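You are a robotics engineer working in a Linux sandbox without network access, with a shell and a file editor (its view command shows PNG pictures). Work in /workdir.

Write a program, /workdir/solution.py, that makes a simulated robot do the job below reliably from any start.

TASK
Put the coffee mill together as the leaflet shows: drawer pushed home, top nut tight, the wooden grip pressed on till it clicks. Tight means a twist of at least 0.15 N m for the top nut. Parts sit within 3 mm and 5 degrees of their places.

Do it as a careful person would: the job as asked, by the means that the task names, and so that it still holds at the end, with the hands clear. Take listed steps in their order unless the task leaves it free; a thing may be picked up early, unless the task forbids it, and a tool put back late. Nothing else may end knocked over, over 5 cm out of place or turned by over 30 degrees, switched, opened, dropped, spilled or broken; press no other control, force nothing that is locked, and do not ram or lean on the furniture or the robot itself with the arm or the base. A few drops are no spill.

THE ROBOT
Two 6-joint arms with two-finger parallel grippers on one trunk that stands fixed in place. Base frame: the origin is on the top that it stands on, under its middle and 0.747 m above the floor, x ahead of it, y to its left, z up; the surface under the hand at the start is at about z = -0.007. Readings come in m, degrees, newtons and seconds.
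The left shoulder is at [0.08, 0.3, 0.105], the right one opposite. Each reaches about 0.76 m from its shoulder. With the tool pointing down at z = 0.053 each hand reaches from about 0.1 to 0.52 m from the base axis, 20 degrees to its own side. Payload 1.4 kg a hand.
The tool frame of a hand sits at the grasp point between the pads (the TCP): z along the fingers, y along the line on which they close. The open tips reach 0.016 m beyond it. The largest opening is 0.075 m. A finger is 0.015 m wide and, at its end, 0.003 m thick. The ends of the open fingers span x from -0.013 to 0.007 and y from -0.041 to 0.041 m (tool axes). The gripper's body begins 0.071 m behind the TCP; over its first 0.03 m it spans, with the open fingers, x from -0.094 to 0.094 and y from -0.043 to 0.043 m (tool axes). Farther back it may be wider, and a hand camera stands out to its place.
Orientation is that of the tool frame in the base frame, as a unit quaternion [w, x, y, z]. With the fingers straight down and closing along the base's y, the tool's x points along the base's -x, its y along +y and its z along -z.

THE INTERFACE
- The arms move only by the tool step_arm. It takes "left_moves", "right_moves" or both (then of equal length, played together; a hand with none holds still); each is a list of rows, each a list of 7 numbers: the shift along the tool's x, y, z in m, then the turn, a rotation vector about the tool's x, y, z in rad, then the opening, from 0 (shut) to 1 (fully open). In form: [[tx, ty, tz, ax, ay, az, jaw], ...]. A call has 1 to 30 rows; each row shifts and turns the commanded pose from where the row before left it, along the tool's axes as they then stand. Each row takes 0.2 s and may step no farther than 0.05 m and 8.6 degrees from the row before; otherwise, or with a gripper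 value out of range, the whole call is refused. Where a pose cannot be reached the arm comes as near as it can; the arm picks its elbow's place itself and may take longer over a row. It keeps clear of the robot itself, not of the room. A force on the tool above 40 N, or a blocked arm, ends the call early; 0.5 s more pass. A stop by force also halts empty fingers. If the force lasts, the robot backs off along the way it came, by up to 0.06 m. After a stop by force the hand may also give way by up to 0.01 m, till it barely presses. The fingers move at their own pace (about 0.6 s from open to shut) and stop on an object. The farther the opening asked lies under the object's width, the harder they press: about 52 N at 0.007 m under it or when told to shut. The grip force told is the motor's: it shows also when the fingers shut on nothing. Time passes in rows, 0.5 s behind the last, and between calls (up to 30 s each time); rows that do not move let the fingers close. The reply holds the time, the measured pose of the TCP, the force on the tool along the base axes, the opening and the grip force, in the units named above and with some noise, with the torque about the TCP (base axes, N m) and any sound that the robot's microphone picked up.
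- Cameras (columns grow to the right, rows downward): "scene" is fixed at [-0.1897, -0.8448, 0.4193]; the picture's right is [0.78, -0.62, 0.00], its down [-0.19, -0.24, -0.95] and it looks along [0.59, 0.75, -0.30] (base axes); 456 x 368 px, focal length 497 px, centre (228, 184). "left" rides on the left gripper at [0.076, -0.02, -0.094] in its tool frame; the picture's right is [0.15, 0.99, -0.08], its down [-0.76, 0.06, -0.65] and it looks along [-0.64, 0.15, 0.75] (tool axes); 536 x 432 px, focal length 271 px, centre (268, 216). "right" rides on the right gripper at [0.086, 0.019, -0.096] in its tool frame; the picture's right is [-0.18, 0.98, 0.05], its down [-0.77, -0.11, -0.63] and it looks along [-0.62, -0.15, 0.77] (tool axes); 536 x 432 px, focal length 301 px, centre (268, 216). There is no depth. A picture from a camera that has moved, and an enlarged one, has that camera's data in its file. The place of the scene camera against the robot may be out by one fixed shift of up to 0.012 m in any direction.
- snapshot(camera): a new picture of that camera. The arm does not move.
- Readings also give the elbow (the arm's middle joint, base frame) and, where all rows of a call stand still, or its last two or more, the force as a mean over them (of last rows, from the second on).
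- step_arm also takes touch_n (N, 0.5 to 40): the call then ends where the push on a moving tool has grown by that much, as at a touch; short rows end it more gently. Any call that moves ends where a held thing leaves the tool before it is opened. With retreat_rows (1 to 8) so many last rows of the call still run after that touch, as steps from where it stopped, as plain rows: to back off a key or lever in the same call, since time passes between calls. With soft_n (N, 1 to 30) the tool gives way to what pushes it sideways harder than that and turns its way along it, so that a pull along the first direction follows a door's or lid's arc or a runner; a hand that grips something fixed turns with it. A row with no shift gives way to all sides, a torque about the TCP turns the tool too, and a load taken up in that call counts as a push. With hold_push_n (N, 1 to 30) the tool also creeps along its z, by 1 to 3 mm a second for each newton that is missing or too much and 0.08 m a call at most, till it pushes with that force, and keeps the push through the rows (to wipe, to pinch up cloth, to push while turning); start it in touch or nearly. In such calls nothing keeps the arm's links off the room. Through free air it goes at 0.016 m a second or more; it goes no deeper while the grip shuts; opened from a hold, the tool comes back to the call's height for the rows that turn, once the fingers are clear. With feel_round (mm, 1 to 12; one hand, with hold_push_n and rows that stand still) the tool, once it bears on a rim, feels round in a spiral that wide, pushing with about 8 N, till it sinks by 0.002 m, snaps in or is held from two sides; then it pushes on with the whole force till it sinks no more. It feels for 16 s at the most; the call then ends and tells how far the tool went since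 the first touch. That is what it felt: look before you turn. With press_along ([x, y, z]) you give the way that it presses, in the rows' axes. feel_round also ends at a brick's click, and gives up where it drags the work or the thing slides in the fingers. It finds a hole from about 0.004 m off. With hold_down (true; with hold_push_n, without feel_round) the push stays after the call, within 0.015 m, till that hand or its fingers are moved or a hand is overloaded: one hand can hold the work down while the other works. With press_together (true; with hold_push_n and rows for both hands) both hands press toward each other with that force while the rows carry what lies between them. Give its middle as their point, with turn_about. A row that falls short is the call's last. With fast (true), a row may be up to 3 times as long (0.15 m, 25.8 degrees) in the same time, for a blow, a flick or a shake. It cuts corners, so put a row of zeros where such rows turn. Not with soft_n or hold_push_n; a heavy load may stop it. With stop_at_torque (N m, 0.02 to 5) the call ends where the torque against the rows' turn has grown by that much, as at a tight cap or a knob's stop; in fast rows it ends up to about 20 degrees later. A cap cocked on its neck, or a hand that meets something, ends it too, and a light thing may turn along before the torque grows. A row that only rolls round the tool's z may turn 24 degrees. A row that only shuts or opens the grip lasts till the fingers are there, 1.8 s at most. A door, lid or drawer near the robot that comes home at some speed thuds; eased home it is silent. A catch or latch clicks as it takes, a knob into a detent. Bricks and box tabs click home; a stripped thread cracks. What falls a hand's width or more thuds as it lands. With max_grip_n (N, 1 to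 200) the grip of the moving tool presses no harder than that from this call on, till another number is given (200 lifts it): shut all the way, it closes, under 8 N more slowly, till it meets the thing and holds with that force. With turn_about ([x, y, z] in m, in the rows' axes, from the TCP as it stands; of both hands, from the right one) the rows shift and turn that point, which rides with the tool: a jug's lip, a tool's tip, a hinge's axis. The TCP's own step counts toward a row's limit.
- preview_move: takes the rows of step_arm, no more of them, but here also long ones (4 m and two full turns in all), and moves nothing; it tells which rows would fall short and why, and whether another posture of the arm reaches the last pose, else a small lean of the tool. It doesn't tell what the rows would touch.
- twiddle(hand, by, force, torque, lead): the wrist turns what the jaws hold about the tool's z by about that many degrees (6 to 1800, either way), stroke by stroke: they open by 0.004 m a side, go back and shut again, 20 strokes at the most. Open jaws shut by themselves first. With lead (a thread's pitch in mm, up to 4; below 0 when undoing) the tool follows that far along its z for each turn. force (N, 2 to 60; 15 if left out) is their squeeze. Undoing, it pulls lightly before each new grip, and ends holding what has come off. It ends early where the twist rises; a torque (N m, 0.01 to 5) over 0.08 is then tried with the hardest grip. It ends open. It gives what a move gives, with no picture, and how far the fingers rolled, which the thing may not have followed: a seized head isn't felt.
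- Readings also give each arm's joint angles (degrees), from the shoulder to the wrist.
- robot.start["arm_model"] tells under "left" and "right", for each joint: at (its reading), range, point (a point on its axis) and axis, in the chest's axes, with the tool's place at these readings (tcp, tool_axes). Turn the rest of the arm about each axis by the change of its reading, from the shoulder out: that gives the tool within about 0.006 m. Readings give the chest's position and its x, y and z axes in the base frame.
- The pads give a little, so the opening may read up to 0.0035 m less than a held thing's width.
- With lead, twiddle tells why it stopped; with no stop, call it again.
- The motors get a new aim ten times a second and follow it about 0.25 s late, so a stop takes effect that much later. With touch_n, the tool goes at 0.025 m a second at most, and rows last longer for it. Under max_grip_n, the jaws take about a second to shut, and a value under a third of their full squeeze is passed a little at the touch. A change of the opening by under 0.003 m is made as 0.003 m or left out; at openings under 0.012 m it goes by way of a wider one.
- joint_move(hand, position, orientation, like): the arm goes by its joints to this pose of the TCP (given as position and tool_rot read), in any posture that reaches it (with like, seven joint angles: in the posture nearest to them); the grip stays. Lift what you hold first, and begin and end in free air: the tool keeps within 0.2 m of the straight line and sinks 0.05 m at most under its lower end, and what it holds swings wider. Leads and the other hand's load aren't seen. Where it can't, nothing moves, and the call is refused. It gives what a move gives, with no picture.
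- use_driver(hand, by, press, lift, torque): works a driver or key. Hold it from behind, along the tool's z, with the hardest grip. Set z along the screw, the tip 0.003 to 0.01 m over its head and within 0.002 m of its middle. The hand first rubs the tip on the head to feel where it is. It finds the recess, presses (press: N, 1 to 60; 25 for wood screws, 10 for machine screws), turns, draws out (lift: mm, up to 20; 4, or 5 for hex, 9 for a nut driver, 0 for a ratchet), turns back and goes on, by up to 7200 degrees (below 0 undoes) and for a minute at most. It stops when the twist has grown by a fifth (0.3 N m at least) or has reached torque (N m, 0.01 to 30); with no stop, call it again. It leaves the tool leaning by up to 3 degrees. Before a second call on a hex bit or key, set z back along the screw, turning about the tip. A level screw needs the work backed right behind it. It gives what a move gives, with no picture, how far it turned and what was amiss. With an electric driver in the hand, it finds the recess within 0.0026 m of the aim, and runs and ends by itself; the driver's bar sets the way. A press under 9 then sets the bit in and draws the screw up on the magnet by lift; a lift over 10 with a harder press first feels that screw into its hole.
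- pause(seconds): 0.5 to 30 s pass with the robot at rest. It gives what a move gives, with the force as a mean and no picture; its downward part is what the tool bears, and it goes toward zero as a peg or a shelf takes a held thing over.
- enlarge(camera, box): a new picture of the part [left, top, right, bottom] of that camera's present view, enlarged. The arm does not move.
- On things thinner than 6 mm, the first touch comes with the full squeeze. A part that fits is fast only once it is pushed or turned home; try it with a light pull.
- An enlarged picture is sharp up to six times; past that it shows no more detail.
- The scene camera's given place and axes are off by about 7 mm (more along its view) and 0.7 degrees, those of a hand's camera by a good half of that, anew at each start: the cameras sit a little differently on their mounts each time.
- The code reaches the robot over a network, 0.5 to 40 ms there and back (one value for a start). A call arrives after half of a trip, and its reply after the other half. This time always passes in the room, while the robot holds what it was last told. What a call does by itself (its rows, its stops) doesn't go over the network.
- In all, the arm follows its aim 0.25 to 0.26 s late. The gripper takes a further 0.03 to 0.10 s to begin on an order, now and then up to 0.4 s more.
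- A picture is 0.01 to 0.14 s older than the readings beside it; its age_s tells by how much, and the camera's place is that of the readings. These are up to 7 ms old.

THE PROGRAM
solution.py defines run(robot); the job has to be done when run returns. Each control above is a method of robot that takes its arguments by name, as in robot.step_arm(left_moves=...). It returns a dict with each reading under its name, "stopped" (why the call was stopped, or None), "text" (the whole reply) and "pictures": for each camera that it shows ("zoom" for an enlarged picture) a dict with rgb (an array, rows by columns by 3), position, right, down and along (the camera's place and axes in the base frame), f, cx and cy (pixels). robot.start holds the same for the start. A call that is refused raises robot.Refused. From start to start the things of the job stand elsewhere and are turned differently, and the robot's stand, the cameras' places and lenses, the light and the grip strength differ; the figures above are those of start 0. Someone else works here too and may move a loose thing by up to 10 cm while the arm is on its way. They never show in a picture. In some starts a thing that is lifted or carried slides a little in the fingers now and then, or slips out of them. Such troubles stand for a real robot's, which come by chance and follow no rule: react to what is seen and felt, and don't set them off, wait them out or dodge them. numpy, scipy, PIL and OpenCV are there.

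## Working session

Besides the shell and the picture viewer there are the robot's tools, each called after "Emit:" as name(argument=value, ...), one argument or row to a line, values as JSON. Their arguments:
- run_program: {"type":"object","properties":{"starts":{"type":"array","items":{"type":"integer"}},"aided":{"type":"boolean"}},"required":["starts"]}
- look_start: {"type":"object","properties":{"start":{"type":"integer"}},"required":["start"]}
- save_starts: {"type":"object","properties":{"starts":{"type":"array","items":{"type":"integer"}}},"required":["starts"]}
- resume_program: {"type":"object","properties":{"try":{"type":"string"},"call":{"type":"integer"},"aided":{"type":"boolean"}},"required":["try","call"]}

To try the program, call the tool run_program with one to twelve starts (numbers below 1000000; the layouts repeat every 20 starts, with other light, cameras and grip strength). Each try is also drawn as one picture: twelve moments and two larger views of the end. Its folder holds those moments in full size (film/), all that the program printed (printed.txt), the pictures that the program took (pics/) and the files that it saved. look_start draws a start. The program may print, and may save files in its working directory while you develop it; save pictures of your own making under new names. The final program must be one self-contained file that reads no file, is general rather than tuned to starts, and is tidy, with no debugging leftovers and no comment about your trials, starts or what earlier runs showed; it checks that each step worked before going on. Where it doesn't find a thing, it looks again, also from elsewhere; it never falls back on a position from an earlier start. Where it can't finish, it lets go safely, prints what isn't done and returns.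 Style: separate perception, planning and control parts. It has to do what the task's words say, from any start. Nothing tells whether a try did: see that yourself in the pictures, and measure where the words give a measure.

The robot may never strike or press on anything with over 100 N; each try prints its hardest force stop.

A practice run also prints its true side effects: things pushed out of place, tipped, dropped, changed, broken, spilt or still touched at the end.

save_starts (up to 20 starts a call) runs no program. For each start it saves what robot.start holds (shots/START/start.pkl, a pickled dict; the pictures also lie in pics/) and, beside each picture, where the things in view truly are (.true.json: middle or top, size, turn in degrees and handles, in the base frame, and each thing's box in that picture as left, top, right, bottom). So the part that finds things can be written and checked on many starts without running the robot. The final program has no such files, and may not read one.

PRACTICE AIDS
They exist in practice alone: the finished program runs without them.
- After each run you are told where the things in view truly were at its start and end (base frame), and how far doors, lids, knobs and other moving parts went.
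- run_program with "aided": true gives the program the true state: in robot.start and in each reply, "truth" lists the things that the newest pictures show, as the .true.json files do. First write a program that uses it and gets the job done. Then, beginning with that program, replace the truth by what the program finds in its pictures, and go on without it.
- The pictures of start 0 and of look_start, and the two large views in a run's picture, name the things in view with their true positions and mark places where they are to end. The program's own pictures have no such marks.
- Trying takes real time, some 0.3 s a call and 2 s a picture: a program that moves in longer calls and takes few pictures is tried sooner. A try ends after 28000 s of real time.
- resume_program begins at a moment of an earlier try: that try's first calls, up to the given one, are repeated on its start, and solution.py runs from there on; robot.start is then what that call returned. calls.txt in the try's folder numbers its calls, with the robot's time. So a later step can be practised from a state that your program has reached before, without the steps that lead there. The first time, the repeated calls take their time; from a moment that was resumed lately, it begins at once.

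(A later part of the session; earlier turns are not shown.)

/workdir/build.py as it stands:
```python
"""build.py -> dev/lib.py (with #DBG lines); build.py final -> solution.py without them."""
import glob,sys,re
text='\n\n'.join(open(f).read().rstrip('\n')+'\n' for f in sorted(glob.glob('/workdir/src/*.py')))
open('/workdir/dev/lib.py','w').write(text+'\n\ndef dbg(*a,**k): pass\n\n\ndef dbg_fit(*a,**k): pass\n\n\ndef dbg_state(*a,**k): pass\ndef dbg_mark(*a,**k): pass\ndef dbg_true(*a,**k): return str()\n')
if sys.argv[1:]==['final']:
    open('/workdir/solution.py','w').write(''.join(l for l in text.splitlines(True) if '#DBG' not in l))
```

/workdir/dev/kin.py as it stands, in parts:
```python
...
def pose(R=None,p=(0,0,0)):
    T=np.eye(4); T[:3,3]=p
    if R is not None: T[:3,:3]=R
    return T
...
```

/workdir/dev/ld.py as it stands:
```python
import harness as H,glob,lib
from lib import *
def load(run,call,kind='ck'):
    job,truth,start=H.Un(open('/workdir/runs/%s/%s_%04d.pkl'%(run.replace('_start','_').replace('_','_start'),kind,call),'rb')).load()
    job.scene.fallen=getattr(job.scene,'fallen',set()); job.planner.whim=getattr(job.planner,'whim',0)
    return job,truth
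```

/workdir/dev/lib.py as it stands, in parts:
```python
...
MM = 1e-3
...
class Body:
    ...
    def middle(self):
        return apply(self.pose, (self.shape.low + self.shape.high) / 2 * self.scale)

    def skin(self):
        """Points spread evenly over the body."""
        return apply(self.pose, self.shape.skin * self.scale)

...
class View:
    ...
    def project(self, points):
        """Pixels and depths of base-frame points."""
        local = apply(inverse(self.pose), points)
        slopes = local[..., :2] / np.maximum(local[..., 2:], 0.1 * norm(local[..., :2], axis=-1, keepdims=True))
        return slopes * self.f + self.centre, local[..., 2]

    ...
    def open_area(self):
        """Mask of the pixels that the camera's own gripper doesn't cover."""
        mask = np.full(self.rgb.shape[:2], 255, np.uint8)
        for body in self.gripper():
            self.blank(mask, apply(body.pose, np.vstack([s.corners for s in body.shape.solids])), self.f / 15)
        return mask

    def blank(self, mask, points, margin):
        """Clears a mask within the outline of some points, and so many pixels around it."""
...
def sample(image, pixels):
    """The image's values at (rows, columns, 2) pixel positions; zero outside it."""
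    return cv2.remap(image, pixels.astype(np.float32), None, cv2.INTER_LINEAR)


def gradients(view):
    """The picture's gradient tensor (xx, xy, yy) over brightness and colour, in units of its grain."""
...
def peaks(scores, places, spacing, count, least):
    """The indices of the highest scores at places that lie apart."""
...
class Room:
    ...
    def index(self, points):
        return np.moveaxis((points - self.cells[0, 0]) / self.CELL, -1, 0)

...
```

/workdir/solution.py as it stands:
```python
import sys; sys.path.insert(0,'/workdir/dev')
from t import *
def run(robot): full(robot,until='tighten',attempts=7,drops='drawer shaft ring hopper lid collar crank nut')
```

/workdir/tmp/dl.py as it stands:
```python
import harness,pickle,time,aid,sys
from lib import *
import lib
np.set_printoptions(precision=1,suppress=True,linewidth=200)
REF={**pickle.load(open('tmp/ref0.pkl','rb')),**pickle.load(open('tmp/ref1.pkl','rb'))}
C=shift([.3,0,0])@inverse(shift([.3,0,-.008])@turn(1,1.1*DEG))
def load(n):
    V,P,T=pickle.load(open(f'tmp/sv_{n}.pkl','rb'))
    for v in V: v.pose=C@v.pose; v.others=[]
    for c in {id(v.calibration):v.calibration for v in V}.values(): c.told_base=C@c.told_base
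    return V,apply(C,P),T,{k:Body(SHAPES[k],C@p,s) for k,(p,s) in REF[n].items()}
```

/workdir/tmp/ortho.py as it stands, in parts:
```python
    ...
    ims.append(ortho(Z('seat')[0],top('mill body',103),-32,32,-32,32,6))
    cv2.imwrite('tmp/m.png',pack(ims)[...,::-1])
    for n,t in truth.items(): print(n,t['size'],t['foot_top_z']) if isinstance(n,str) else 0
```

```bash
cd /workdir && ls runs/05*/vol_*.pkl | tr '\n' ' '; cat tmp/d5.py; cat dev/harness.py
```

```text
runs/052_start126/vol_0419.pkl runs/052_start126/vol_0423.pkl runs/052_start126/vol_0574.pkl runs/053_start126/vol_0419.pkl runs/053_start126/vol_0423.pkl runs/054_start131/vol_0114.pkl runs/054_start131/vol_0118.pkl runs/054_start131/vol_0145.pkl runs/054_start131/vol_0149.pkl runs/054_start131/vol_0217.pkl runs/054_start131/vol_0221.pkl runs/054_start131/vol_0301.pkl runs/054_start131/vol_0453.pkl runs/054_start131/vol_0457.pkl runs/054_start131/vol_0484.pkl runs/054_start131/vol_0488.pkl runs/054_start131/vol_0590.pkl runs/054_start131/vol_0594.pkl runs/054_start131/vol_0635.pkl runs/054_start131/vol_0639.pkl runs/054_start131/vol_0731.pkl runs/054_start131/vol_0735.pkl runs/054_start131/vol_0754.pkl runs/054_start131/vol_0759.pkl runs/054_start131/vol_0852.pkl runs/054_start131/vol_0857.pkl runs/054_start131/vol_0876.pkl runs/054_start131/vol_0968.pkl runs/054_start131/vol_0972.pkl runs/054_start131/vol_0991.pkl runs/054_start131/vol_0996.pkl runs/054_start131/vol_1089.pkl runs/054_start131/vol_1093.pkl runs/054_start131/vol_1187.pkl runs/054_start132/vol_0111.pkl runs/054_start132/vol_0115.pkl runs/054_start132/vol_0185.pkl runs/054_start132/vol_0189.pkl runs/054_start132/vol_0253.pkl runs/054_start132/vol_0257.pkl runs/054_start132/vol_0349.pkl runs/054_start132/vol_0498.pkl runs/054_start132/vol_0502.pkl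 runs/054_start132/vol_0594.pkl runs/054_start132/vol_0612.pkl runs/054_start132/vol_0616.pkl runs/054_start132/vol_0675.pkl runs/054_start132/vol_0679.pkl runs/054_start132/vol_0771.pkl runs/054_start132/vol_0775.pkl runs/054_start132/vol_0871.pkl runs/054_start132/vol_0875.pkl runs/054_start132/vol_0996.pkl runs/054_start132/vol_1000.pkl runs/054_start132/vol_1113.pkl runs/054_start132/vol_1376.pkl runs/054_start132/vol_1468.pkl runs/054_start132/vol_1472.pkl runs/054_start132/vol_1551.pkl runs/054_start132/vol_1556.pkl runs/054_start133/vol_0114.pkl runs/054_start133/vol_0118.pkl runs/054_start133/vol_0268.pkl runs/054_start133/vol_0272.pkl runs/054_start133/vol_0354.pkl runs/054_start133/vol_0406.pkl runs/054_start133/vol_0408.pkl runs/054_start133/vol_0411.pkl runs/054_start134/vol_0113.pkl runs/054_start134/vol_0117.pkl runs/054_start134/vol_0217.pkl runs/054_start134/vol_0309.pkl runs/054_start134/vol_0313.pkl runs/054_start134/vol_0447.pkl runs/054_start134/vol_0451.pkl runs/054_start134/vol_0565.pkl runs/054_start134/vol_0569.pkl runs/054_start134/vol_0670.pkl runs/054_start134/vol_0768.pkl from dl import *
log=[]; lib.dbg=lambda *a,**k: log.append(a)
for n in map(int,sys.argv[1:]):
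    V,P,T,R=load(n); t0=time.time(); E=EdgeVolume(V,WORK_AREA); line=[]; S=Scene(); S.lost=set(LOOKS)
    for v in V: v.others=[]
    for k in list(LOOKS)[:-1]:
        log.clear(); b=S.search(k,E)
        if b is None: print(k,log)
        S.put(k,b)
        d=norm((b.middle()-R[k].middle())[:2]); dy=wrap(heading(b.pose[:3,0])-heading(R[k].pose[:3,0]),{'holder':np.pi/2,'ring':np.pi}.get(k,2*np.pi))/DEG*(k not in ROUND)
        oth=max([a[5] for a in log[:-1] if norm(a[2]*MM-b.middle())>.015],default=0)
        line.append('%s%s %02.0f/%02.0f'%(k[:2],' !d%.0f y%.0f'%(d/MM,dy) if d>.003 or abs(dy)>6 or (lean(b.pose)>.3)!=(k=='grip') else '',log[-1][2]*100,oth*100))
        if k=='mill': line.append(str(np.sort([int(100*a[5]) for a in log[:4]])[-2]))
    print(n,' '.join(line),'%.0fs'%(time.time()-t0),flush=True)
"""dev only: logging, overlays, checkpoints"""
import sys,os,pickle,time,traceback,copy,glob
import lib,draw,aid
from lib import *
np.set_printoptions(precision=1,suppress=True,linewidth=200)
P=None; LOG=None
class Proxy:
    def __init__(s,robot,n=0): s.r=robot; s.n=n; s.start=robot.start; s.Refused=robot.Refused; s.truth={}; s.t=0; s.last=robot.start; s.note(robot.start)
    def note(s,r):
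        s.t=r.get('t',s.t)
        for t in r.get('truth',[]):
            o=s.truth.get(t['name'])
            if o and LOG and t['name'] in aid.NAMES.values() and o['foot_top_z'][0]<.012 and abs(t['foot_top_z'][0]-o['foot_top_z'][0])<.0015 and abs(t['foot_top_z'][0]-s.truth.get('mill body',t)['foot_top_z'][0])<.002 and norm(np.subtract(t['centre'],o['centre']))>.012: dbg('MOVED',t['name'],o['centre'],t['centre'],o['yaw'],t['yaw'])
            elif o and LOG and t['name'] in aid.NAMES.values() and t['name'] not in BUSY and o['foot_top_z'][0]<.012 and (norm(np.subtract(t['centre'],o['centre']))>.0025 or abs(wrap(t['yaw']-o['yaw'],360))>4): dbg('NUDGED',t['name'],'%.0fmm %.0fdeg'%(norm(np.subtract(t['centre'],o['centre']))/MM,wrap(t['yaw']-o['yaw'],360)))
            s.truth[t['name'] if t['name'] not in('tube cap','leaflet') else (t['name'],*np.round(t['centre'],2))]=t
    def __getattr__(s,name):
        if name.startswith('__'): raise AttributeError(name)
        def f(**k):
            s.n+=1
            r=getattr(s.r,name)(**k); s.note(r); s.last=r
            odd=[l for l in r['text'].split('\n') if l.strip() and not l.startswith(('t:','left_','right_','chest','truth','left joints allow','right joints allow','stops so far','force stops'))]
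            if name not in('snapshot','enlarge') and odd and odd!=['Done.']: dbg('TEXT',' | '.join(odd)[:400],level=2)
            return r
        return f
NFIT=[0]; KEEP=os.environ.get('KEEP',1)
def fmt(x): return '%.2f'%x if isinstance(x,(float,np.floating)) else str(x)
BUSY=[]
def dbg(*a,level=1):
    if a[0]=='take': BUSY[:]=[aid.NAMES[a[1]]]
    line='%d %.0fs '%(P.n,P.t)+' '.join(map(fmt,a))
    LOG.write(line+'\n'); LOG.flush()
    if level<1: print(line)
def dbg_state(rig,paths):
    for arm,p in paths.items():
        r=rig.reply; T=arm.tool
        dbg('  ',arm.side[0],'at',T[:3,3]/MM,'miss',(T[:3,3]-arm.pose_at(p[-1])[:3,3])/MM,'dq',(arm.q-p[-1])/DEG,''.join('-0+'[int(s)+1] for s in arm.sense),'F',np.array(r[arm.side+'_ft_force']),'gap %.1f'%(arm.gap/MM),level=3)
def name_of(b): return next((n for n,s in SHAPES.items() if s is b.shape),'x')
def dbg_fit(fit):
    NFIT[0]+=1; tag='f%04d_%d_%s'%(P.n,NFIT[0],'_'.join(name_of(b) for b in fit.bodies[:2]))
    dbg('fit',tag,' '.join('%s %.2f'%(name_of(b),fit.support(b)) for b in fit.bodies),'|',*[(fit.state*fit.spread)[6*k:6*k+6]/[MM,MM,MM,DEG,DEG,DEG] for k in range(min(4,len(fit.freedoms)))],level=2)
    if len(fit.views)<=5:
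        cv2.imwrite(tag+'.jpg',draw.pack([draw.overlay(fit,v) for v in fit.views],1700)[...,::-1],[cv2.IMWRITE_JPEG_QUALITY,90])
class Pk(pickle.Pickler):
    def persistent_id(s,o):
        if isinstance(o,Proxy): return 'robot'
        if isinstance(o,Shape): return next((n for n,x in SHAPES.items() if x is o),None)
class Un(pickle.Unpickler):
    def persistent_load(s,i): return P if i=='robot' else SHAPES[i]
def _vs(self): return {**self.__dict__,'cache':{}}
lib.View.__getstate__=_vs
def dbg_mark(job,name):
    if not isinstance(name,str):
        job.volume=name; Pk(open('vol_%04d.pkl'%P.n,'wb')).dump((job,P.truth,{})); del job.volume; return
    dbg('MARK',name,level=1); job.count=getattr(job,'count',-1)+1 if job.title==name else 0; job.title=name
    Pk(open('ck_%04d.pkl'%P.n,'wb')).dump((job,P.truth,{k:v for k,v in P.start.items()}))
def rel(name,ref='mill'):
    """true pose of a part against the mill, from the truth (mm, deg)"""
    if not P.truth: return ''
    t,m=P.truth[aid.NAMES[name]],P.truth[aid.NAMES[ref]]; M=aid.truth_body(ref,m,m['size'][2]/.103)
    return 'TRUE %s c=%s yaw %.0f tilt %.0f z %s'%(name,apply(inverse(M.pose),t['centre'])/MM,wrap(t['yaw']-m['yaw'],360),t.get('tilt',0),(np.array(t['foot_top_z'])-m['foot_top_z'][0])/MM)
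def begin(robot,resume=None):
    global P,LOG
    P=Proxy(robot,resume[1] if resume else 0); LOG=open('log.txt','w')
    lib.dbg,lib.dbg_fit,lib.dbg_state,lib.dbg_mark,lib.dbg_true=dbg,dbg_fit,dbg_state,dbg_mark,rel
    if not hasattr(lib,'_patched'): draw.patch(lib); lib._patched=1
    if resume:
        job,P.truth,P.start=Un(open(glob.glob('/workdir/runs/%03d*/ck_%04d.pkl'%resume if isinstance(resume[0],int) else '/workdir/runs/%s/ck_%04d.pkl'%resume)[0],'rb')).load()
        return P,job
    return P,None
```

```bash
cd /workdir && cat > tmp/a.py <<'EOF'
from ld import *
import draw,lib,sys,time,aid,glob
ims=[]
def texture(views,cells,parts,q=.35):
    strengths = []
    for view in views:
        mask, pixels = view.open_area(), view.project(cells)[0]
        for body in parts:
            view.blank(mask, body.skin(), 4)
        steep = norm(cells - view.pose[:3, 3], axis=-1) < 2.6 * view.pose[2, 3]
        g=np.sqrt(gradients(view)[..., ::2].sum(-1))
        g=cv2.GaussianBlur(np.minimum(g,12),(0,0),3)
        strength = sample(g, pixels)
        strengths.append(np.where(steep & (sample(mask, pixels) == 255), strength, np.inf))
    n=np.isfinite(strengths).sum(0, keepdims=True)
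    rank = (q * n).astype(int)
    return np.take_along_axis(np.sort(strengths, axis=0), rank, 0)[0],n[0]
for f in sorted(glob.glob('runs/05[2-4]*/vol_*.pkl')):
    run=f.split('/')[1].replace('start',''); call=int(f[-8:-4])
    job,truth=load(run,call,'vol'); vol=job.volume; sc=job.scene
    if not isinstance(vol,EdgeVolume) or not sc.lost: continue
    name=sorted(sc.lost)[0]; t=truth[aid.NAMES[name]]
    c=np.array(t['centre'])+job.parts['mill'].middle()-truth['mill body']['centre']
    room=sc.room
    others=[b for n,b in sc.parts.items() if n not in sc.lost]
    t0=time.time()
    tex,n=texture(vol.views,room.cells+[0,0,.008],others,.2)
    ok=np.isfinite(tex)&(n>=2)&(room.heights<1*MM)
    s=np.where(ok,np.nan_to_num(tex,posinf=0),0).astype(np.float32)
    sm=cv2.GaussianBlur(s,(0,0),2)
    cells=room.cells.reshape(-1,3)
    pk=peaks(sm.ravel(),cells,.04,8,0)
    d=norm(cells[pk][:,:2]-c[:2],axis=1)/MM
    print(run,call,sc.lost,len(vol.views),(c/MM).round(),'tilt',t.get('tilt'),'d',d.round().astype(int),'s',sm.ravel()[pk].round(1),'%.1fs'%(time.time()-t0),flush=True)
    im=cv2.applyColorMap(np.clip(s*25,0,255).astype(np.uint8),cv2.COLORMAP_JET); im[~ok]=90
    i=room.index(c).round().astype(int); cv2.circle(im,(int(i[1]),int(i[0])),9,(255,255,255),1)
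    im=np.ascontiguousarray(im[::-1,::-1]); cv2.putText(im,'%s %d %s'%(run[4:],call,name),(2,12),0,.4,(255,255,255)); ims.append(im)
while len(ims)%5: ims.append(0*ims[0])
cv2.imwrite('tmp/m.png',np.vstack([np.hstack(ims[i:i+5]) for i in range(0,len(ims),5)]))
EOF
python3 build.py; ./py tmp/a.py
```

```text
052_126 419 {'nut'} 6 [ 194. -140.   10.] tilt 180 d [  5 529 583 540 551 523 542 496] s [8.6 6.9 6.3 5.9 5.8 5.8 5.6 5.2] 0.1s
053_126 419 {'nut'} 6 [ 194. -140.   10.] tilt 180 d [  5 530 583 540 551 542 523 428] s [8.6 7.  6.3 6.  5.6 5.6 5.5 5.3] 0.1s
054_131 114 {'mill'} 6 [313. -29. 111.] tilt 0 d [400  54 140 452 433  33  84  85] s [6.6 6.4 6.2 5.6 5.6 5.4 5.3 4.8] 0.1s
054_131 145 {'collar'} 6 [ 353. -211.    6.] tilt 0 d [  3 403 405 234 397 258 282 220] s [9.1 7.6 7.2 6.1 6.1 6.  5.7 5.6] 0.1s
054_131 217 {'drawer'} 6 [207. 271.  17.] tilt 0 d [ 37  49 510 496 523  45 571 522] s [7.5 7.  6.7 6.6 6.5 6.1 5.9 5.9] 0.1s
054_131 453 {'shaft'} 6 [ 405. -136.   10.] tilt 95 d [ 11 331 334  31  53 287  68 506] s [7.8 7.8 6.4 6.1 5.8 5.4 4.9 4.7] 0.1s
054_131 484 {'holder'} 6 [ 466. -140.   13.] tilt 0 d [ 26 290  33 298 289 279 375  38] s [5.3 5.2 4.9 4.4 4.2 4.1 4.  3.9] 0.1s
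054_131 590 {'ring'} 6 [ 350. -355.   11.] tilt 0 d [  7  35 396 103  81  81 132  42] s [7.5 3.6 3.2 2.9 2.8 2.8 2.6 2.5] 0.1s
054_131 635 {'ring'} 6 [ 296. -131.   20.] tilt 90 d [299 307 302 490 438 413 441 384] s [6.7 6.4 6.1 5.3 5.  4.5 4.4 4.4] 0.1s
054_131 731 {'ring'} 44 [ 296. -131.   20.] tilt 90 d [ 22 658  51 697 449 191 114 483] s [4.7 4.6 4.  3.7 3.6 3.5 3.5 3.4] 0.7s
054_131 754 {'ring'} 6 [ 296. -131.   20.] tilt 90 d [350 421 451 412 358 383 326 291] s [5.6 4.7 3.8 3.7 3.6 3.6 2.3 2.1] 0.1s
054_131 852 {'ring'} 44 [ 296. -131.   20.] tilt 90 d [ 22 654  56 697 449 483 107 631] s [4.6 4.2 3.9 3.6 3.5 3.5 3.4 3.3] 0.7s
054_131 876 {'ring'} 6 [ 296. -131.   20.] tilt 90 d [620 668 518 561 694 882 841 586] s [3.3 3.3 2.9 2.8 2.8 2.4 2.4 2.4] 0.1s
054_131 968 {'ring'} 44 [ 296. -131.   20.] tilt 90 d [ 22 654  51 697 449  78 631 114] s [4.7 4.4 3.8 3.8 3.5 3.5 3.5 3.4] 0.7s
054_131 991 {'ring'} 6 [ 296. -131.   20.] tilt 90 d [320 310 335 358 400 326 364 295] s [4.9 4.3 3.7 3.5 3.4 2.  1.9 1.8] 0.1s
054_131 1089 {'ring'} 44 [ 296. -131.   20.] tilt 90 d [ 22 658 697  63 449  44 191 483] s [4.6 4.2 3.7 3.7 3.5 3.5 3.5 3.4] 0.7s
054_131 1187 {'grip'} 44 [-154.   -7. -728.] tilt 78 d [471 851 400 446 957 477 928 367] s [6.1 4.3 4.  3.9 3.8 3.5 3.5 3.4] 0.6s
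054_132 111 {'lid'} 6 [370. 112.  11.] tilt 0 d [  2 379 375 403  46  46 421  43] s [8.  7.  6.4 6.2 5.9 5.7 5.5 5.3] 0.1s
054_132 185 {'collar'} 6 [294.  10.  32.] tilt 0 d [102 342 500 492 506 293 485 307] s [9.3 7.8 7.4 7.  5.8 5.5 5.  5. ] 0.1s
054_132 253 {'drawer'} 6 [67. 96. 18.] tilt 0 d [103  63  63 115  97 267 130 113] s [7.4 6.9 6.7 6.5 6.4 6.  5.9 4.7] 0.1s
054_132 498 {'shaft'} 6 [ 299. -214.   77.] tilt 0 d [124 506 459 546 318 496 156 289] s [8.6 8.1 7.8 7.3 7.2 7.2 7.1 7.1] 0.1s
054_132 594 {'shaft'} 44 [ 299. -214.   77.] tilt 0 d [116 379 145 173 425 334 404 364] s [8.1 7.8 7.3 7.2 5.9 5.8 5.7 5.3] 0.7s
054_132 612 {'shaft'} 6 [ 299. -214.   77.] tilt 0 d [120 384 481 421 188 418 339 419] s [8.1 7.2 6.5 6.3 6.  5.7 5.3 4.5] 0.1s
054_132 675 {'shaft'} 6 [ 299. -214.   77.] tilt 0 d [382 131 160 469 391 108 483 312] s [8.2 7.9 7.2 7.  6.9 6.9 6.  5.6] 0.1s
054_132 771 {'lid'} 44 [308. 179.  11.] tilt 0 d [ 19 255 144  65  35  64  28  53] s [8.2 7.7 6.4 6.1 5.9 5.9 5.6 5.6] 0.7s
054_132 871 {'ring'} 6 [ 259. -347.   10.] tilt 0 d [667 307 621 628 426 535 694 365] s [7.6 7.3 7.2 6.7 6.3 6.1 6.1 6. ] 0.1s
054_132 996 {'hopper'} 6 [301. 294.  31.] tilt 0 d [150 558 216 477 179 444 447 102] s [7.1 6.8 6.4 6.3 6.2 5.6 5.3 4.9] 0.1s
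054_132 1376 {'crank'} 6 [ 192. -261.   14.] tilt 0 d [ 37 507  31 296 260 535 238 337] s [9.  8.7 8.3 6.9 6.8 6.7 6.6 6.6] 0.1s
054_132 1468 {'crank'} 44 [ 192. -261.   14.] tilt 0 d [ 41  31 347 187  19 217 710 766] s [7.6 7.6 5.3 4.9 4.6 4.4 4.  4. ] 0.7s
054_132 1551 {'nut'} 6 [ 331. -128.    8.] tilt 0 d [  3 351 461 369 438 448 389 386] s [7.9 6.7 6.4 6.3 6.2 6.1 5.9 5.8] 0.1s
054_133 114 {'drawer'} 6 [200. 109.  17.] tilt 0 d [ 36  56  28  26 422  47 315 354] s [7.8 7.  6.2 6.1 5.9 5.9 5.3 5.1] 0.1s
054_133 268 {'shaft'} 6 [414. -59.  10.] tilt 95 d [ 46 450  39   4 513 391 417 451] s [7.4 6.5 6.4 6.2 5.9 5.8 5.8 5.7] 0.1s
054_133 354 {'grip'} 22 [ 362. -293.   15.] tilt 78 d [  3 131 199 334 230 166 295  84] s [8.1 7.8 7.6 7.5 7.4 7.3 6.4 6.3] 0.3s
054_133 406 {'ring', 'grip', 'nut'} 22 [ 362. -293.   15.] tilt 78 d [  3 126 199 230 334 152 166 295] s [8.2 8.1 7.7 7.6 7.5 7.3 7.  6.7] 0.3s
054_134 113 {'nut'} 6 [216. -14.  12.] tilt 90 d [  1 562 510 456 493 531 501 499] s [8.8 6.8 5.6 4.8 4.7 4.3 4.2 4.1] 0.1s
054_134 217 {'drawer'} 6 [496. 278.  17.] tilt 0 d [ 62  21  59  62  57  38  64 747] s [9.  8.4 8.3 8.2 8.1 7.3 7.3 5.7] 0.1s
054_134 309 {'drawer'} 44 [496. 278.  17.] tilt 0 d [ 38 130  57  52  29  57  66 169] s [8.6 8.2 8.1 7.7 7.3 4.4 4.2 4.2] 0.7s
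054_134 447 {'shaft'} 6 [ 388. -108.   12.] tilt 95 d [  8 342 342 397  53  50 404 317] s [6.6 5.8 5.7 5.5 5.5 5.1 5.1 4.9] 0.1s
054_134 565 {'ring'} 6 [ 317. -127.   22.] tilt 90 d [449 438 454   3 419 388 394 400] s [8.3 7.1 6.8 6.7 6.2 6.1 5.8 5.6] 0.1s
```

View /workdir/tmp/m.png

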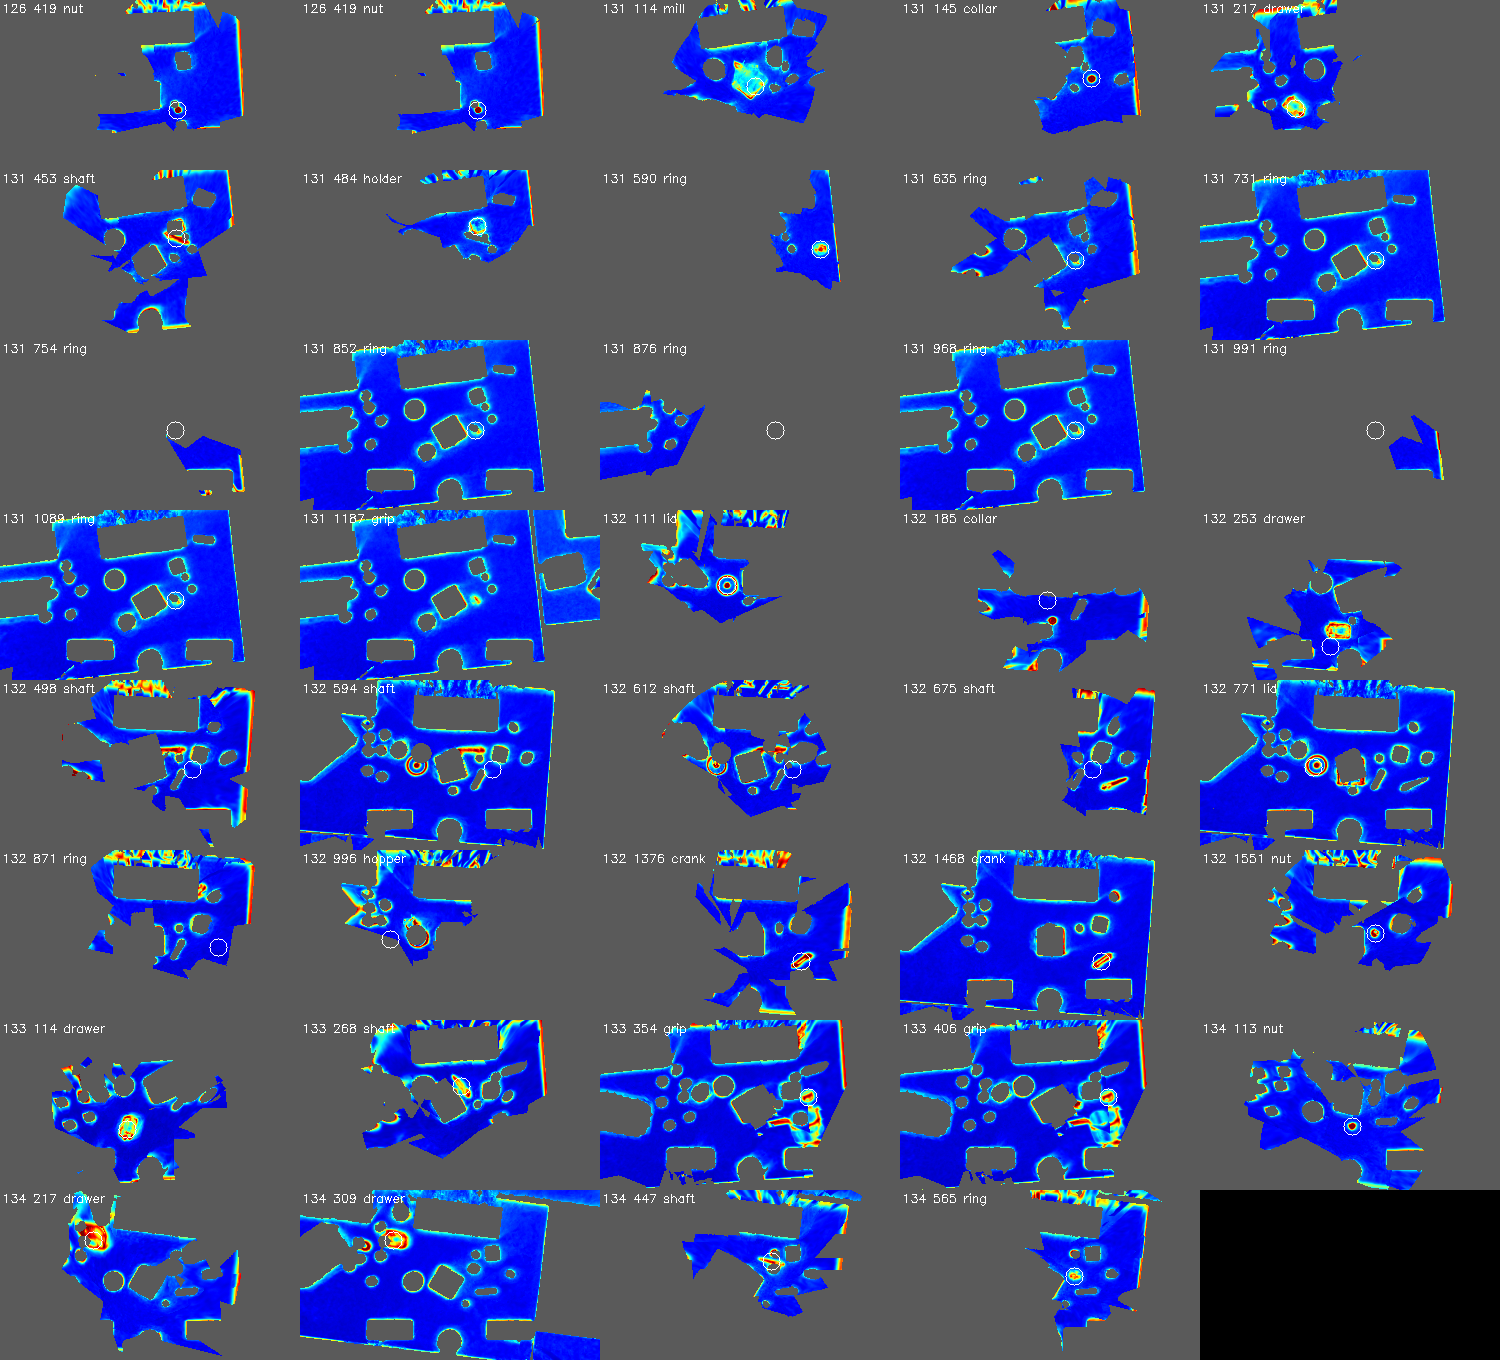

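```bash
cd /workdir && cat > tmp/a.py <<'EOF'
from ld import *
import draw,lib,sys,time,aid,glob
ims=[]
def stains(room,views,parts,q=.2):
    cells=room.cells+[0,0,.008]; bare=room.space>5*MM
    strengths = []
    for view in views:
        mask, pixels = view.open_area(), view.project(cells)[0]
        for body in parts:
            view.blank(mask, body.skin(), 4)
        shown = (norm(cells - view.pose[:3, 3], axis=-1) < 2.6 * view.pose[2, 3])&(sample(mask, pixels) == 255)&bare
        if not shown.any(): continue
        colours=np.log(sample(view.rgb,pixels)+25.)
        odd=colours-np.median(colours[shown],axis=0)
        strengths.append(np.where(shown, np.abs(odd.mean(-1))+2*np.ptp(odd,axis=-1), np.inf))
    n=np.isfinite(strengths).sum(0, keepdims=True)
    rank = (q * n).astype(int)
    return np.take_along_axis(np.sort(strengths, axis=0), rank, 0)[0],n[0]
for f in sorted(glob.glob('runs/05[2-4]*/vol_*.pkl')):
    run=f.split('/')[1].replace('start',''); call=int(f[-8:-4])
    if (run,call) in (('054_131',852),('054_131',968),('054_131',1089),('053_126',419),('054_131',876),('054_131',991),('054_131',754)): continue
    job,truth=load(run,call,'vol'); vol=job.volume; sc=job.scene
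    if not isinstance(vol,EdgeVolume) or not sc.lost: continue
    name=sorted(sc.lost)[0]; t=truth[aid.NAMES[name]]
    c=np.array(t['centre'])+job.parts['mill'].middle()-truth['mill body']['centre']
    room=sc.room
    others=[b for n,b in sc.parts.items() if n not in sc.lost]
    t0=time.time()
    tex,n=stains(room,vol.views,others,.2)
    ok=np.isfinite(tex)&(n>=2)
    s=np.where(ok,np.nan_to_num(tex,posinf=0),0).astype(np.float32)*10
    sm=cv2.GaussianBlur(s,(0,0),2)
    cells=room.cells.reshape(-1,3)
    pk=peaks(sm.ravel(),cells,.04,6,0)
    d=norm(cells[pk][:,:2]-c[:2],axis=1)/MM
    print(run,call,sc.lost,len(vol.views),'d',d.round().astype(int),'s',sm.ravel()[pk].round(1),flush=True)
    im=cv2.applyColorMap(np.clip(s*25,0,255).astype(np.uint8),cv2.COLORMAP_JET); im[~ok]=90
    i=room.index(c).round().astype(int); cv2.circle(im,(int(i[1]),int(i[0])),9,(255,255,255),1)
    im=np.ascontiguousarray(im[::-1,::-1]); cv2.putText(im,'%s %d %s'%(run[4:],call,name),(2,12),0,.4,(255,255,255)); ims.append(im)
while len(ims)%6: ims.append(0*ims[0])
cv2.imwrite('tmp/m.png',np.vstack([np.hstack(ims[i:i+6]) for i in range(0,len(ims),6)]))
EOF
./py tmp/a.py
```

```text
052_126 419 {'nut'} 6 d [  5 107 140  85 124 258] s [10.7  3.4  2.8  2.5  2.1  2.1]
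054_131 114 {'mill'} 6 d [23 35 55 62 85 48] s [14.8 14.6 14.4 13.9 13.2 13.1]
054_131 145 {'collar'} 6 d [  3 131  81 106 290 313] s [11.2  2.8  2.5  2.2  2.   1.9]
054_131 217 {'drawer'} 6 d [25 31 28 52 35 65] s [13.8 13.6  9.3  7.   5.4  4.4]
054_131 453 {'shaft'} 6 d [  1  68 121  40 280  41] s [5.  4.3 3.6 3.6 3.4 3.4]
054_131 484 {'holder'} 6 d [ 19  25  26  44 142 209] s [6.1 5.4 4.2 3.2 2.4 2.3]
054_131 590 {'ring'} 6 d [  7 209 211 172  35 204] s [5.4 2.2 1.9 1.7 1.6 1.6]
054_131 635 {'ring'} 6 d [ 59  39  93  17 374  44] s [3.6 3.1 2.7 2.6 2.6 2.4]
054_131 731 {'ring'} 44 d [204  51  80  25 221  23] s [4.6 4.2 3.4 2.8 2.8 2.5]
054_131 1187 {'grip'} 44 d [834 865 379 870 478 795] s [5.5 5.3 4.7 4.6 4.4 4.3]
054_132 111 {'lid'} 6 d [ 6 35 36 40 42 45] s [18.3 13.2 12.6 11.7  9.7  8.6]
054_132 185 {'collar'} 6 d [102 509 143 241 296 262] s [13.   2.8  2.8  2.7  1.7  1.6]
054_132 253 {'drawer'} 6 d [ 79  91 108 130  53 123] s [17.4 15.8 12.7  9.9  7.7  5.4]
054_132 498 {'shaft'} 6 d [117 165  99  91 433  59] s [5.4 3.7 3.2 2.5 2.4 2.2]
054_132 594 {'shaft'} 44 d [389 349 412 369 104 429] s [15.2 13.8  8.3  8.1  4.4  4.2]
054_132 612 {'shaft'} 6 d [379 415 339 414 375 121] s [18.3 13.4 11.3  7.8  6.7  4.1]
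054_132 675 {'shaft'} 6 d [110 131  77 100  50 160] s [3.1 2.7 2.6 2.4 2.1 1.9]
054_132 771 {'lid'} 44 d [ 31  19  50  22 244  68] s [15.3 14.3 13.1 11.9  8.6  6.5]
054_132 871 {'ring'} 6 d [561 180 264 295 271 552] s [2.5 2.5 2.4 2.3 2.1 2. ]
054_132 996 {'hopper'} 6 d [146 105 169 177 138 190] s [9.9 6.7 6.2 4.3 4.2 2.8]
054_132 1376 {'crank'} 6 d [ 37  31 199 220 194 184] s [6.3 5.  2.  1.7 1.5 1.5]
054_132 1468 {'crank'} 44 d [ 37  13 211 193 346 234] s [6.6 5.3 3.2 3.  2.8 2.5]
054_132 1551 {'nut'} 6 d [  3  75  43  93  43 444] s [10.6  2.5  2.3  2.1  1.5  1.4]
054_133 114 {'drawer'} 6 d [40 11 36 45 46 39] s [17.6 17.4 12.9 10.2  8.6  7.8]
054_133 268 {'shaft'} 6 d [ 40   2  77  78 101  58] s [6.9 4.7 4.5 3.8 3.1 3. ]
054_133 354 {'grip'} 22 d [141  96 180   8 234 205] s [11.2 10.5  9.5  9.2  9.1  7.9]
054_133 406 {'grip', 'nut', 'ring'} 22 d [136  96 175   3 233 206] s [11.5 10.4 10.1  9.2  9.1  7.8]
054_134 113 {'nut'} 6 d [  1 138 178 418 449 410] s [10.2  3.8  3.5  3.2  3.   2.7]
054_134 217 {'drawer'} 6 d [43 42 32 19 60 66] s [17.9 16.3 14.3  8.6  7.6  7. ]
054_134 309 {'drawer'} 44 d [20 38 21 51 55 56] s [16.2 15.6 10.9  7.8  6.2  4.7]
054_134 447 {'shaft'} 6 d [ 13  53 167 125  47  73] s [3.7 3.4 3.  2.8 2.6 2.5]
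054_134 565 {'ring'} 6 d [ 18  23  71 113  58  38] s [4.1 3.  2.9 2.6 2.3 2.3]
```

View /workdir/tmp/m.png

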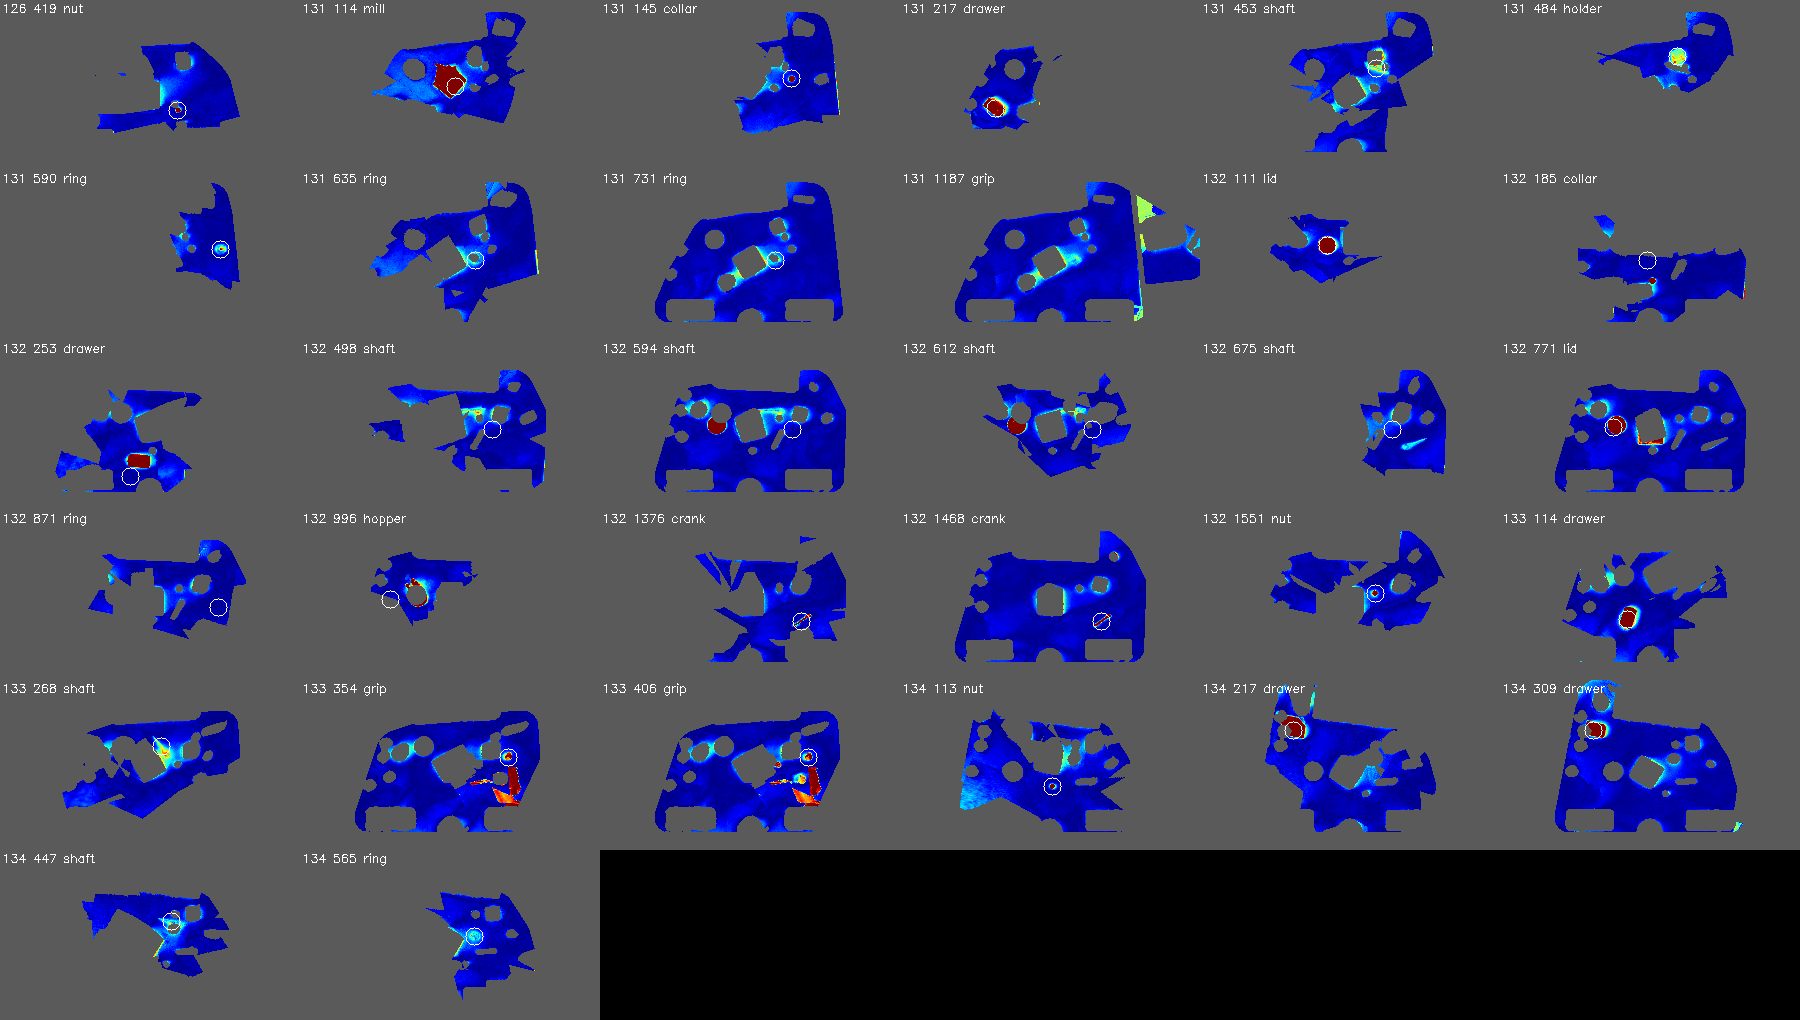

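```bash
cd /workdir && for d in runs/05[2-4]*; do echo $d; grep -E "^[0-9]+ [0-9]+s (search|tumbled)" $d/log.txt | awk '$1>75' | awk '{ if ($3=="search") {printf "\n  %s S %s %s %s %s %s %s %s |",$1,$4,$5,$6,$7,$8,$9,$10} else printf " %d:%s",$5,$6 }'; echo; done | cut -c1-220; grep -n "mill" src/48_grasps.py | head -3 >/dev/null; sed -n 100,191p src/20_solids.py
```

```text
runs/052_start126

  419 S nut 0.62 [ 196.9 -143.3 5.5 0.2] | 2:0.60 7:0.63 90:None 90:None 90:None 90:None 90:None 90:None 90:None 90:None 178:0.58
runs/053_start126

  419 S nut 0.69 [ 196.7 -143.3 5.2 1.9] | 3:0.60 2:0.61 90:None 90:None 90:None 90:None 90:None 90:None 90:None 90:None 179:0.84
runs/054_start131

  114 S mill 0.68 [338.9 1.4 51.1 0. ] | 0:0.74
  145 S collar 0.69 [ 352.7 -211.4 6.3 2.8] | 0:0.85 0:0.87 90:None 90:None 90:None 90:None 90:None 90:None 90:None 90:None
  217 S drawer 0.67 [206.1 271.6 18.4 0.2]  | 0:0.87
  453 S shaft 0.49 [ 406.8 -136.7 10.9 95.7] | 95:0.59
  484 S holder 0.92 [ 464.8 -140.3 13.2 0. | 0:0.96
  590 S ring 0.48 [ 349.9 -356.1 10.6 2.7] | 0:0.69 0:0.69 90:None 90:None 90:None 90:None 90:None 90:None 90:None 90:None 180:None
  635 S ring 0.44 [201.8 97.3 19.3 89. ] | 88:None 0:None 90:None 90:None 90:None 90:None 90:None 90:None 90:None 90:None 180:None
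  731 S ring 0.46 [ 330.3 -739.3 19.6 54.2] | 54:None 0:None 90:None 90:None 90:None 90:None 90:None 90:None 90:None 90:None 180:None
  754 S ring 0.34 [ 292.2 -797. 21.7 46.8] | 46:None 0:None 90:None 90:None 90:None 90:None 90:None 90:None 90:None 90:None 180:None
  852 S ring 0.35 [236.3 636.3 21.4 89. ] | 89:None 0:None 90:None 90:None 90:None 90:None 90:None 90:None 90:None 90:None 180:None
  876 S ring 0.34 None     |
  968 S ring 0.48 [ 333.4 -734.7 19.7 53.6] | 53:None 0:None 90:None 90:None 90:None 90:None 90:None 90:None 90:None 90:None 180:None
  991 S ring 0.35 [ 277.9 -819.9 23.7 53.4] | 53:None 0:None 90:None 90:None 90:None 90:None 90:None 90:None 90:None 90:None 180:None
  1089 S ring 0.46 [ 332.5 -736.2 19.2 54.5] | 43:0.48 0:None 90:None 90:None 90:None 90:None 90:None 90:None 90:None 90:None 180:None
  1187 S grip 0.55 None     |
runs/054_start132

  111 S lid 0.87 [369.9 112.2 11.7 0.2]  | 0:0.90
  185 S collar 0.78 [193.6 -14.4 5.5 2.3]  | 0:0.86 0:0.84 90:None 90:None 90:None 90:None 90:None 90:None 90:None 90:None
  253 S drawer 0.81 [141.6 59.2 18.5 0.2]  | 0:0.88
  498 S shaft 0.53 [325.2 -3.7 44.3 126.5]  | 126:None
  594 S shaft 0.40 None     |
  612 S shaft 0.46 [ 397.2 -109.8 9.8 95.5] | 95:0.51
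  675 S shaft 0.56 [ 229.8 -323.2 10.3 95.2] | 95:0.65
  771 S lid 0.87 [321.4 164.1 11.5 0.1]  | 0:0.91
  871 S ring 0.42 [ 546.9 -255.9 11.7 2.1] | 0:0.63 0:0.63 90:None 90:None 90:None 90:None 90:None 90:None 90:None 90:None 180:None
  996 S hopper 0.61 [360.6 183.7 46.1 59.9]  | 59:0.77 0:None 59:0.77 80:None 80:None 80:None 80:None 80:None 80:None 80:None
  1376 S crank 0.42 None     |
  1468 S crank 0.74 [ 193.5 -262.6 14.5 0.8] | 0:0.90
  1551 S nut 0.86 [ 331.8 -128.5 9.9 1.4] | 0:0.78 0:0.78 90:None 90:None 90:None 90:None 90:None 90:None 90:None 90:None 180:None
runs/054_start133

  114 S drawer 0.73 [199.8 109.3 18.3 0.1]  | 0:0.87
  268 S shaft 0.47 [416. -58.8 10.8 95.4]  | 94:0.55
  354 S grip 0.55 None     |
  406 S grip 0.56 [560.7 47.9 17.8 77.9]  |
  406 S nut 0.45 None     |
  406 S ring 0.38 [187.3 576.7 21.2 73. ] | 77:None 77:None 77:None 77:None 77:None 77:None 77:None 77:None 77:None 0:None 73:None 0:None 90:None 90:None 90:None 90:None 90:None 90:None 90:None 90:None 180:None
runs/054_start134

  113 S nut 0.68 [214.7 -14.7 11. 5.5]  | 5:None 0:None 90:None 90:None 90:None 89:0.77 90:None 90:None 90:None 90:None 180:None
  217 S drawer 0.42 None     |
  309 S drawer 0.69 [497. 280.3 18.5 0.7]  | 0:0.86
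  447 S shaft 0.43 [ 388. -109.3 11. 95.2] | 94:0.50
  565 S ring 0.50 [502.6 -18.2 21. 39.2]  | 46:0.45 0:None 90:None 90:None 90:None 90:None 90:None 90:None 90:None 90:None 180:None
        signed = np.where(crossings.sum(-1) % 2, -size, size)
        return np.maximum(signed, self.slot * MM - np.abs(local[..., 1])) if self.slot else signed


def moved_edges(pose, edges):
    out = edges.copy()
    out[:, :12] = (edges[:, :12].reshape(-1, 3) @ pose[:3, :3].T).reshape(-1, 12)
    out[:, :3] += pose[:3, 3]
    return out


def prism(outline_, heights):
    return Convex([(x, y, z) for x, y in outline_ for z in heights])


def hexagon(across, heights):
    """Corners of a hexagon with flats toward +x and -x, at each of the heights."""
    angles = (np.arange(6) + 0.5) * np.pi / 3
    return [(across / 3 ** 0.5 * np.cos(a), across / 3 ** 0.5 * np.sin(a), z) for z in heights for a in angles]


class Shape:
    """A union of solids."""

    def __init__(self, *solids):
        self.solids = solids
        kept = []
        for solid in solids:
            edges = solid.edges
            probe = edges[:, :3] + unit(edges[:, 6:9] + edges[:, 9:12]) * (edges[:, 13:] + 0.3 * MM)
            exposed = np.ones(len(edges), bool)
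            for other in solids:
                if other is not solid:
                    exposed &= other.distance(probe) > 0.27 * MM
            kept.append(edges[exposed])
        self.edges = np.vstack(kept)
        self.low = (self.edges[:, :3] - self.edges[:, 13:]).min(0)
        self.high = (self.edges[:, :3] + self.edges[:, 13:]).max(0)
        surface = self.edges[:, :3] + self.edges[:, 13:] * unit(self.edges[:, 6:9] + self.edges[:, 9:12])
        skin = [surface[norm(surface, axis=1).argmax()]]
        while (gaps := cdist(surface, skin).min(1)).max() > 15 * MM or len(skin) < 60:
            skin.append(surface[gaps.argmax()])
        self.skin = np.array(skin)

    def distance(self, points):
        return np.min([solid.distance(points) for solid in self.solids], axis=0)


@dataclass(eq=False)
class Body:
    """A shape at some pose and scale."""
    shape: Shape
    pose: np.ndarray
    scale: float = 1.0

    def at(self, pose):
        return Body(self.shape, pose, self.scale)

    def point(self, local_mm):
        return apply(self.pose, np.array(local_mm, float) * MM * self.scale)

    def middle(self):
        return apply(self.pose, (self.shape.low + self.shape.high) / 2 * self.scale)

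    def skin(self):
        """Points spread evenly over the body."""
        return apply(self.pose, self.shape.skin * self.scale)

    def corners(self, growth=1.0):
        corners = self.point(np.array(list(itertools.product(*zip(self.shape.low, self.shape.high)))) / MM)
        return self.middle() + growth * (corners - self.middle())

    def distance(self, points):
        return self.shape.distance((points - self.pose[:3, 3]) @ self.pose[:3, :3] / self.scale) * self.scale

    def hides(self, points, eye):
        """Which of the points this body hides from the eye."""
        start = apply(inverse(self.pose), points) / self.scale
        way = apply(inverse(self.pose), eye) / self.scale - start
        length, way = norm(way, axis=1), unit(way) + 1e-12
        low, high = (self.shape.low - start) / way, (self.shape.high - start) / way
        gone = np.maximum(np.minimum(low, high).max(1), 0)
        end = np.minimum(np.maximum(low, high).min(1), length)
        hidden, live = np.zeros(len(points), bool), np.flatnonzero(gone < end)
        for count in range(45):
            if not len(live):
                break
            free = self.shape.distance(start[live] + gone[live, None] * way[live])
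            hidden[live] = free < 0
            gone[live] += np.maximum(free, (0.6 + 0.08 * count) * MM)
            live = live[(free >= 0) & (gone[live] < end[live])]
        return hidden
```

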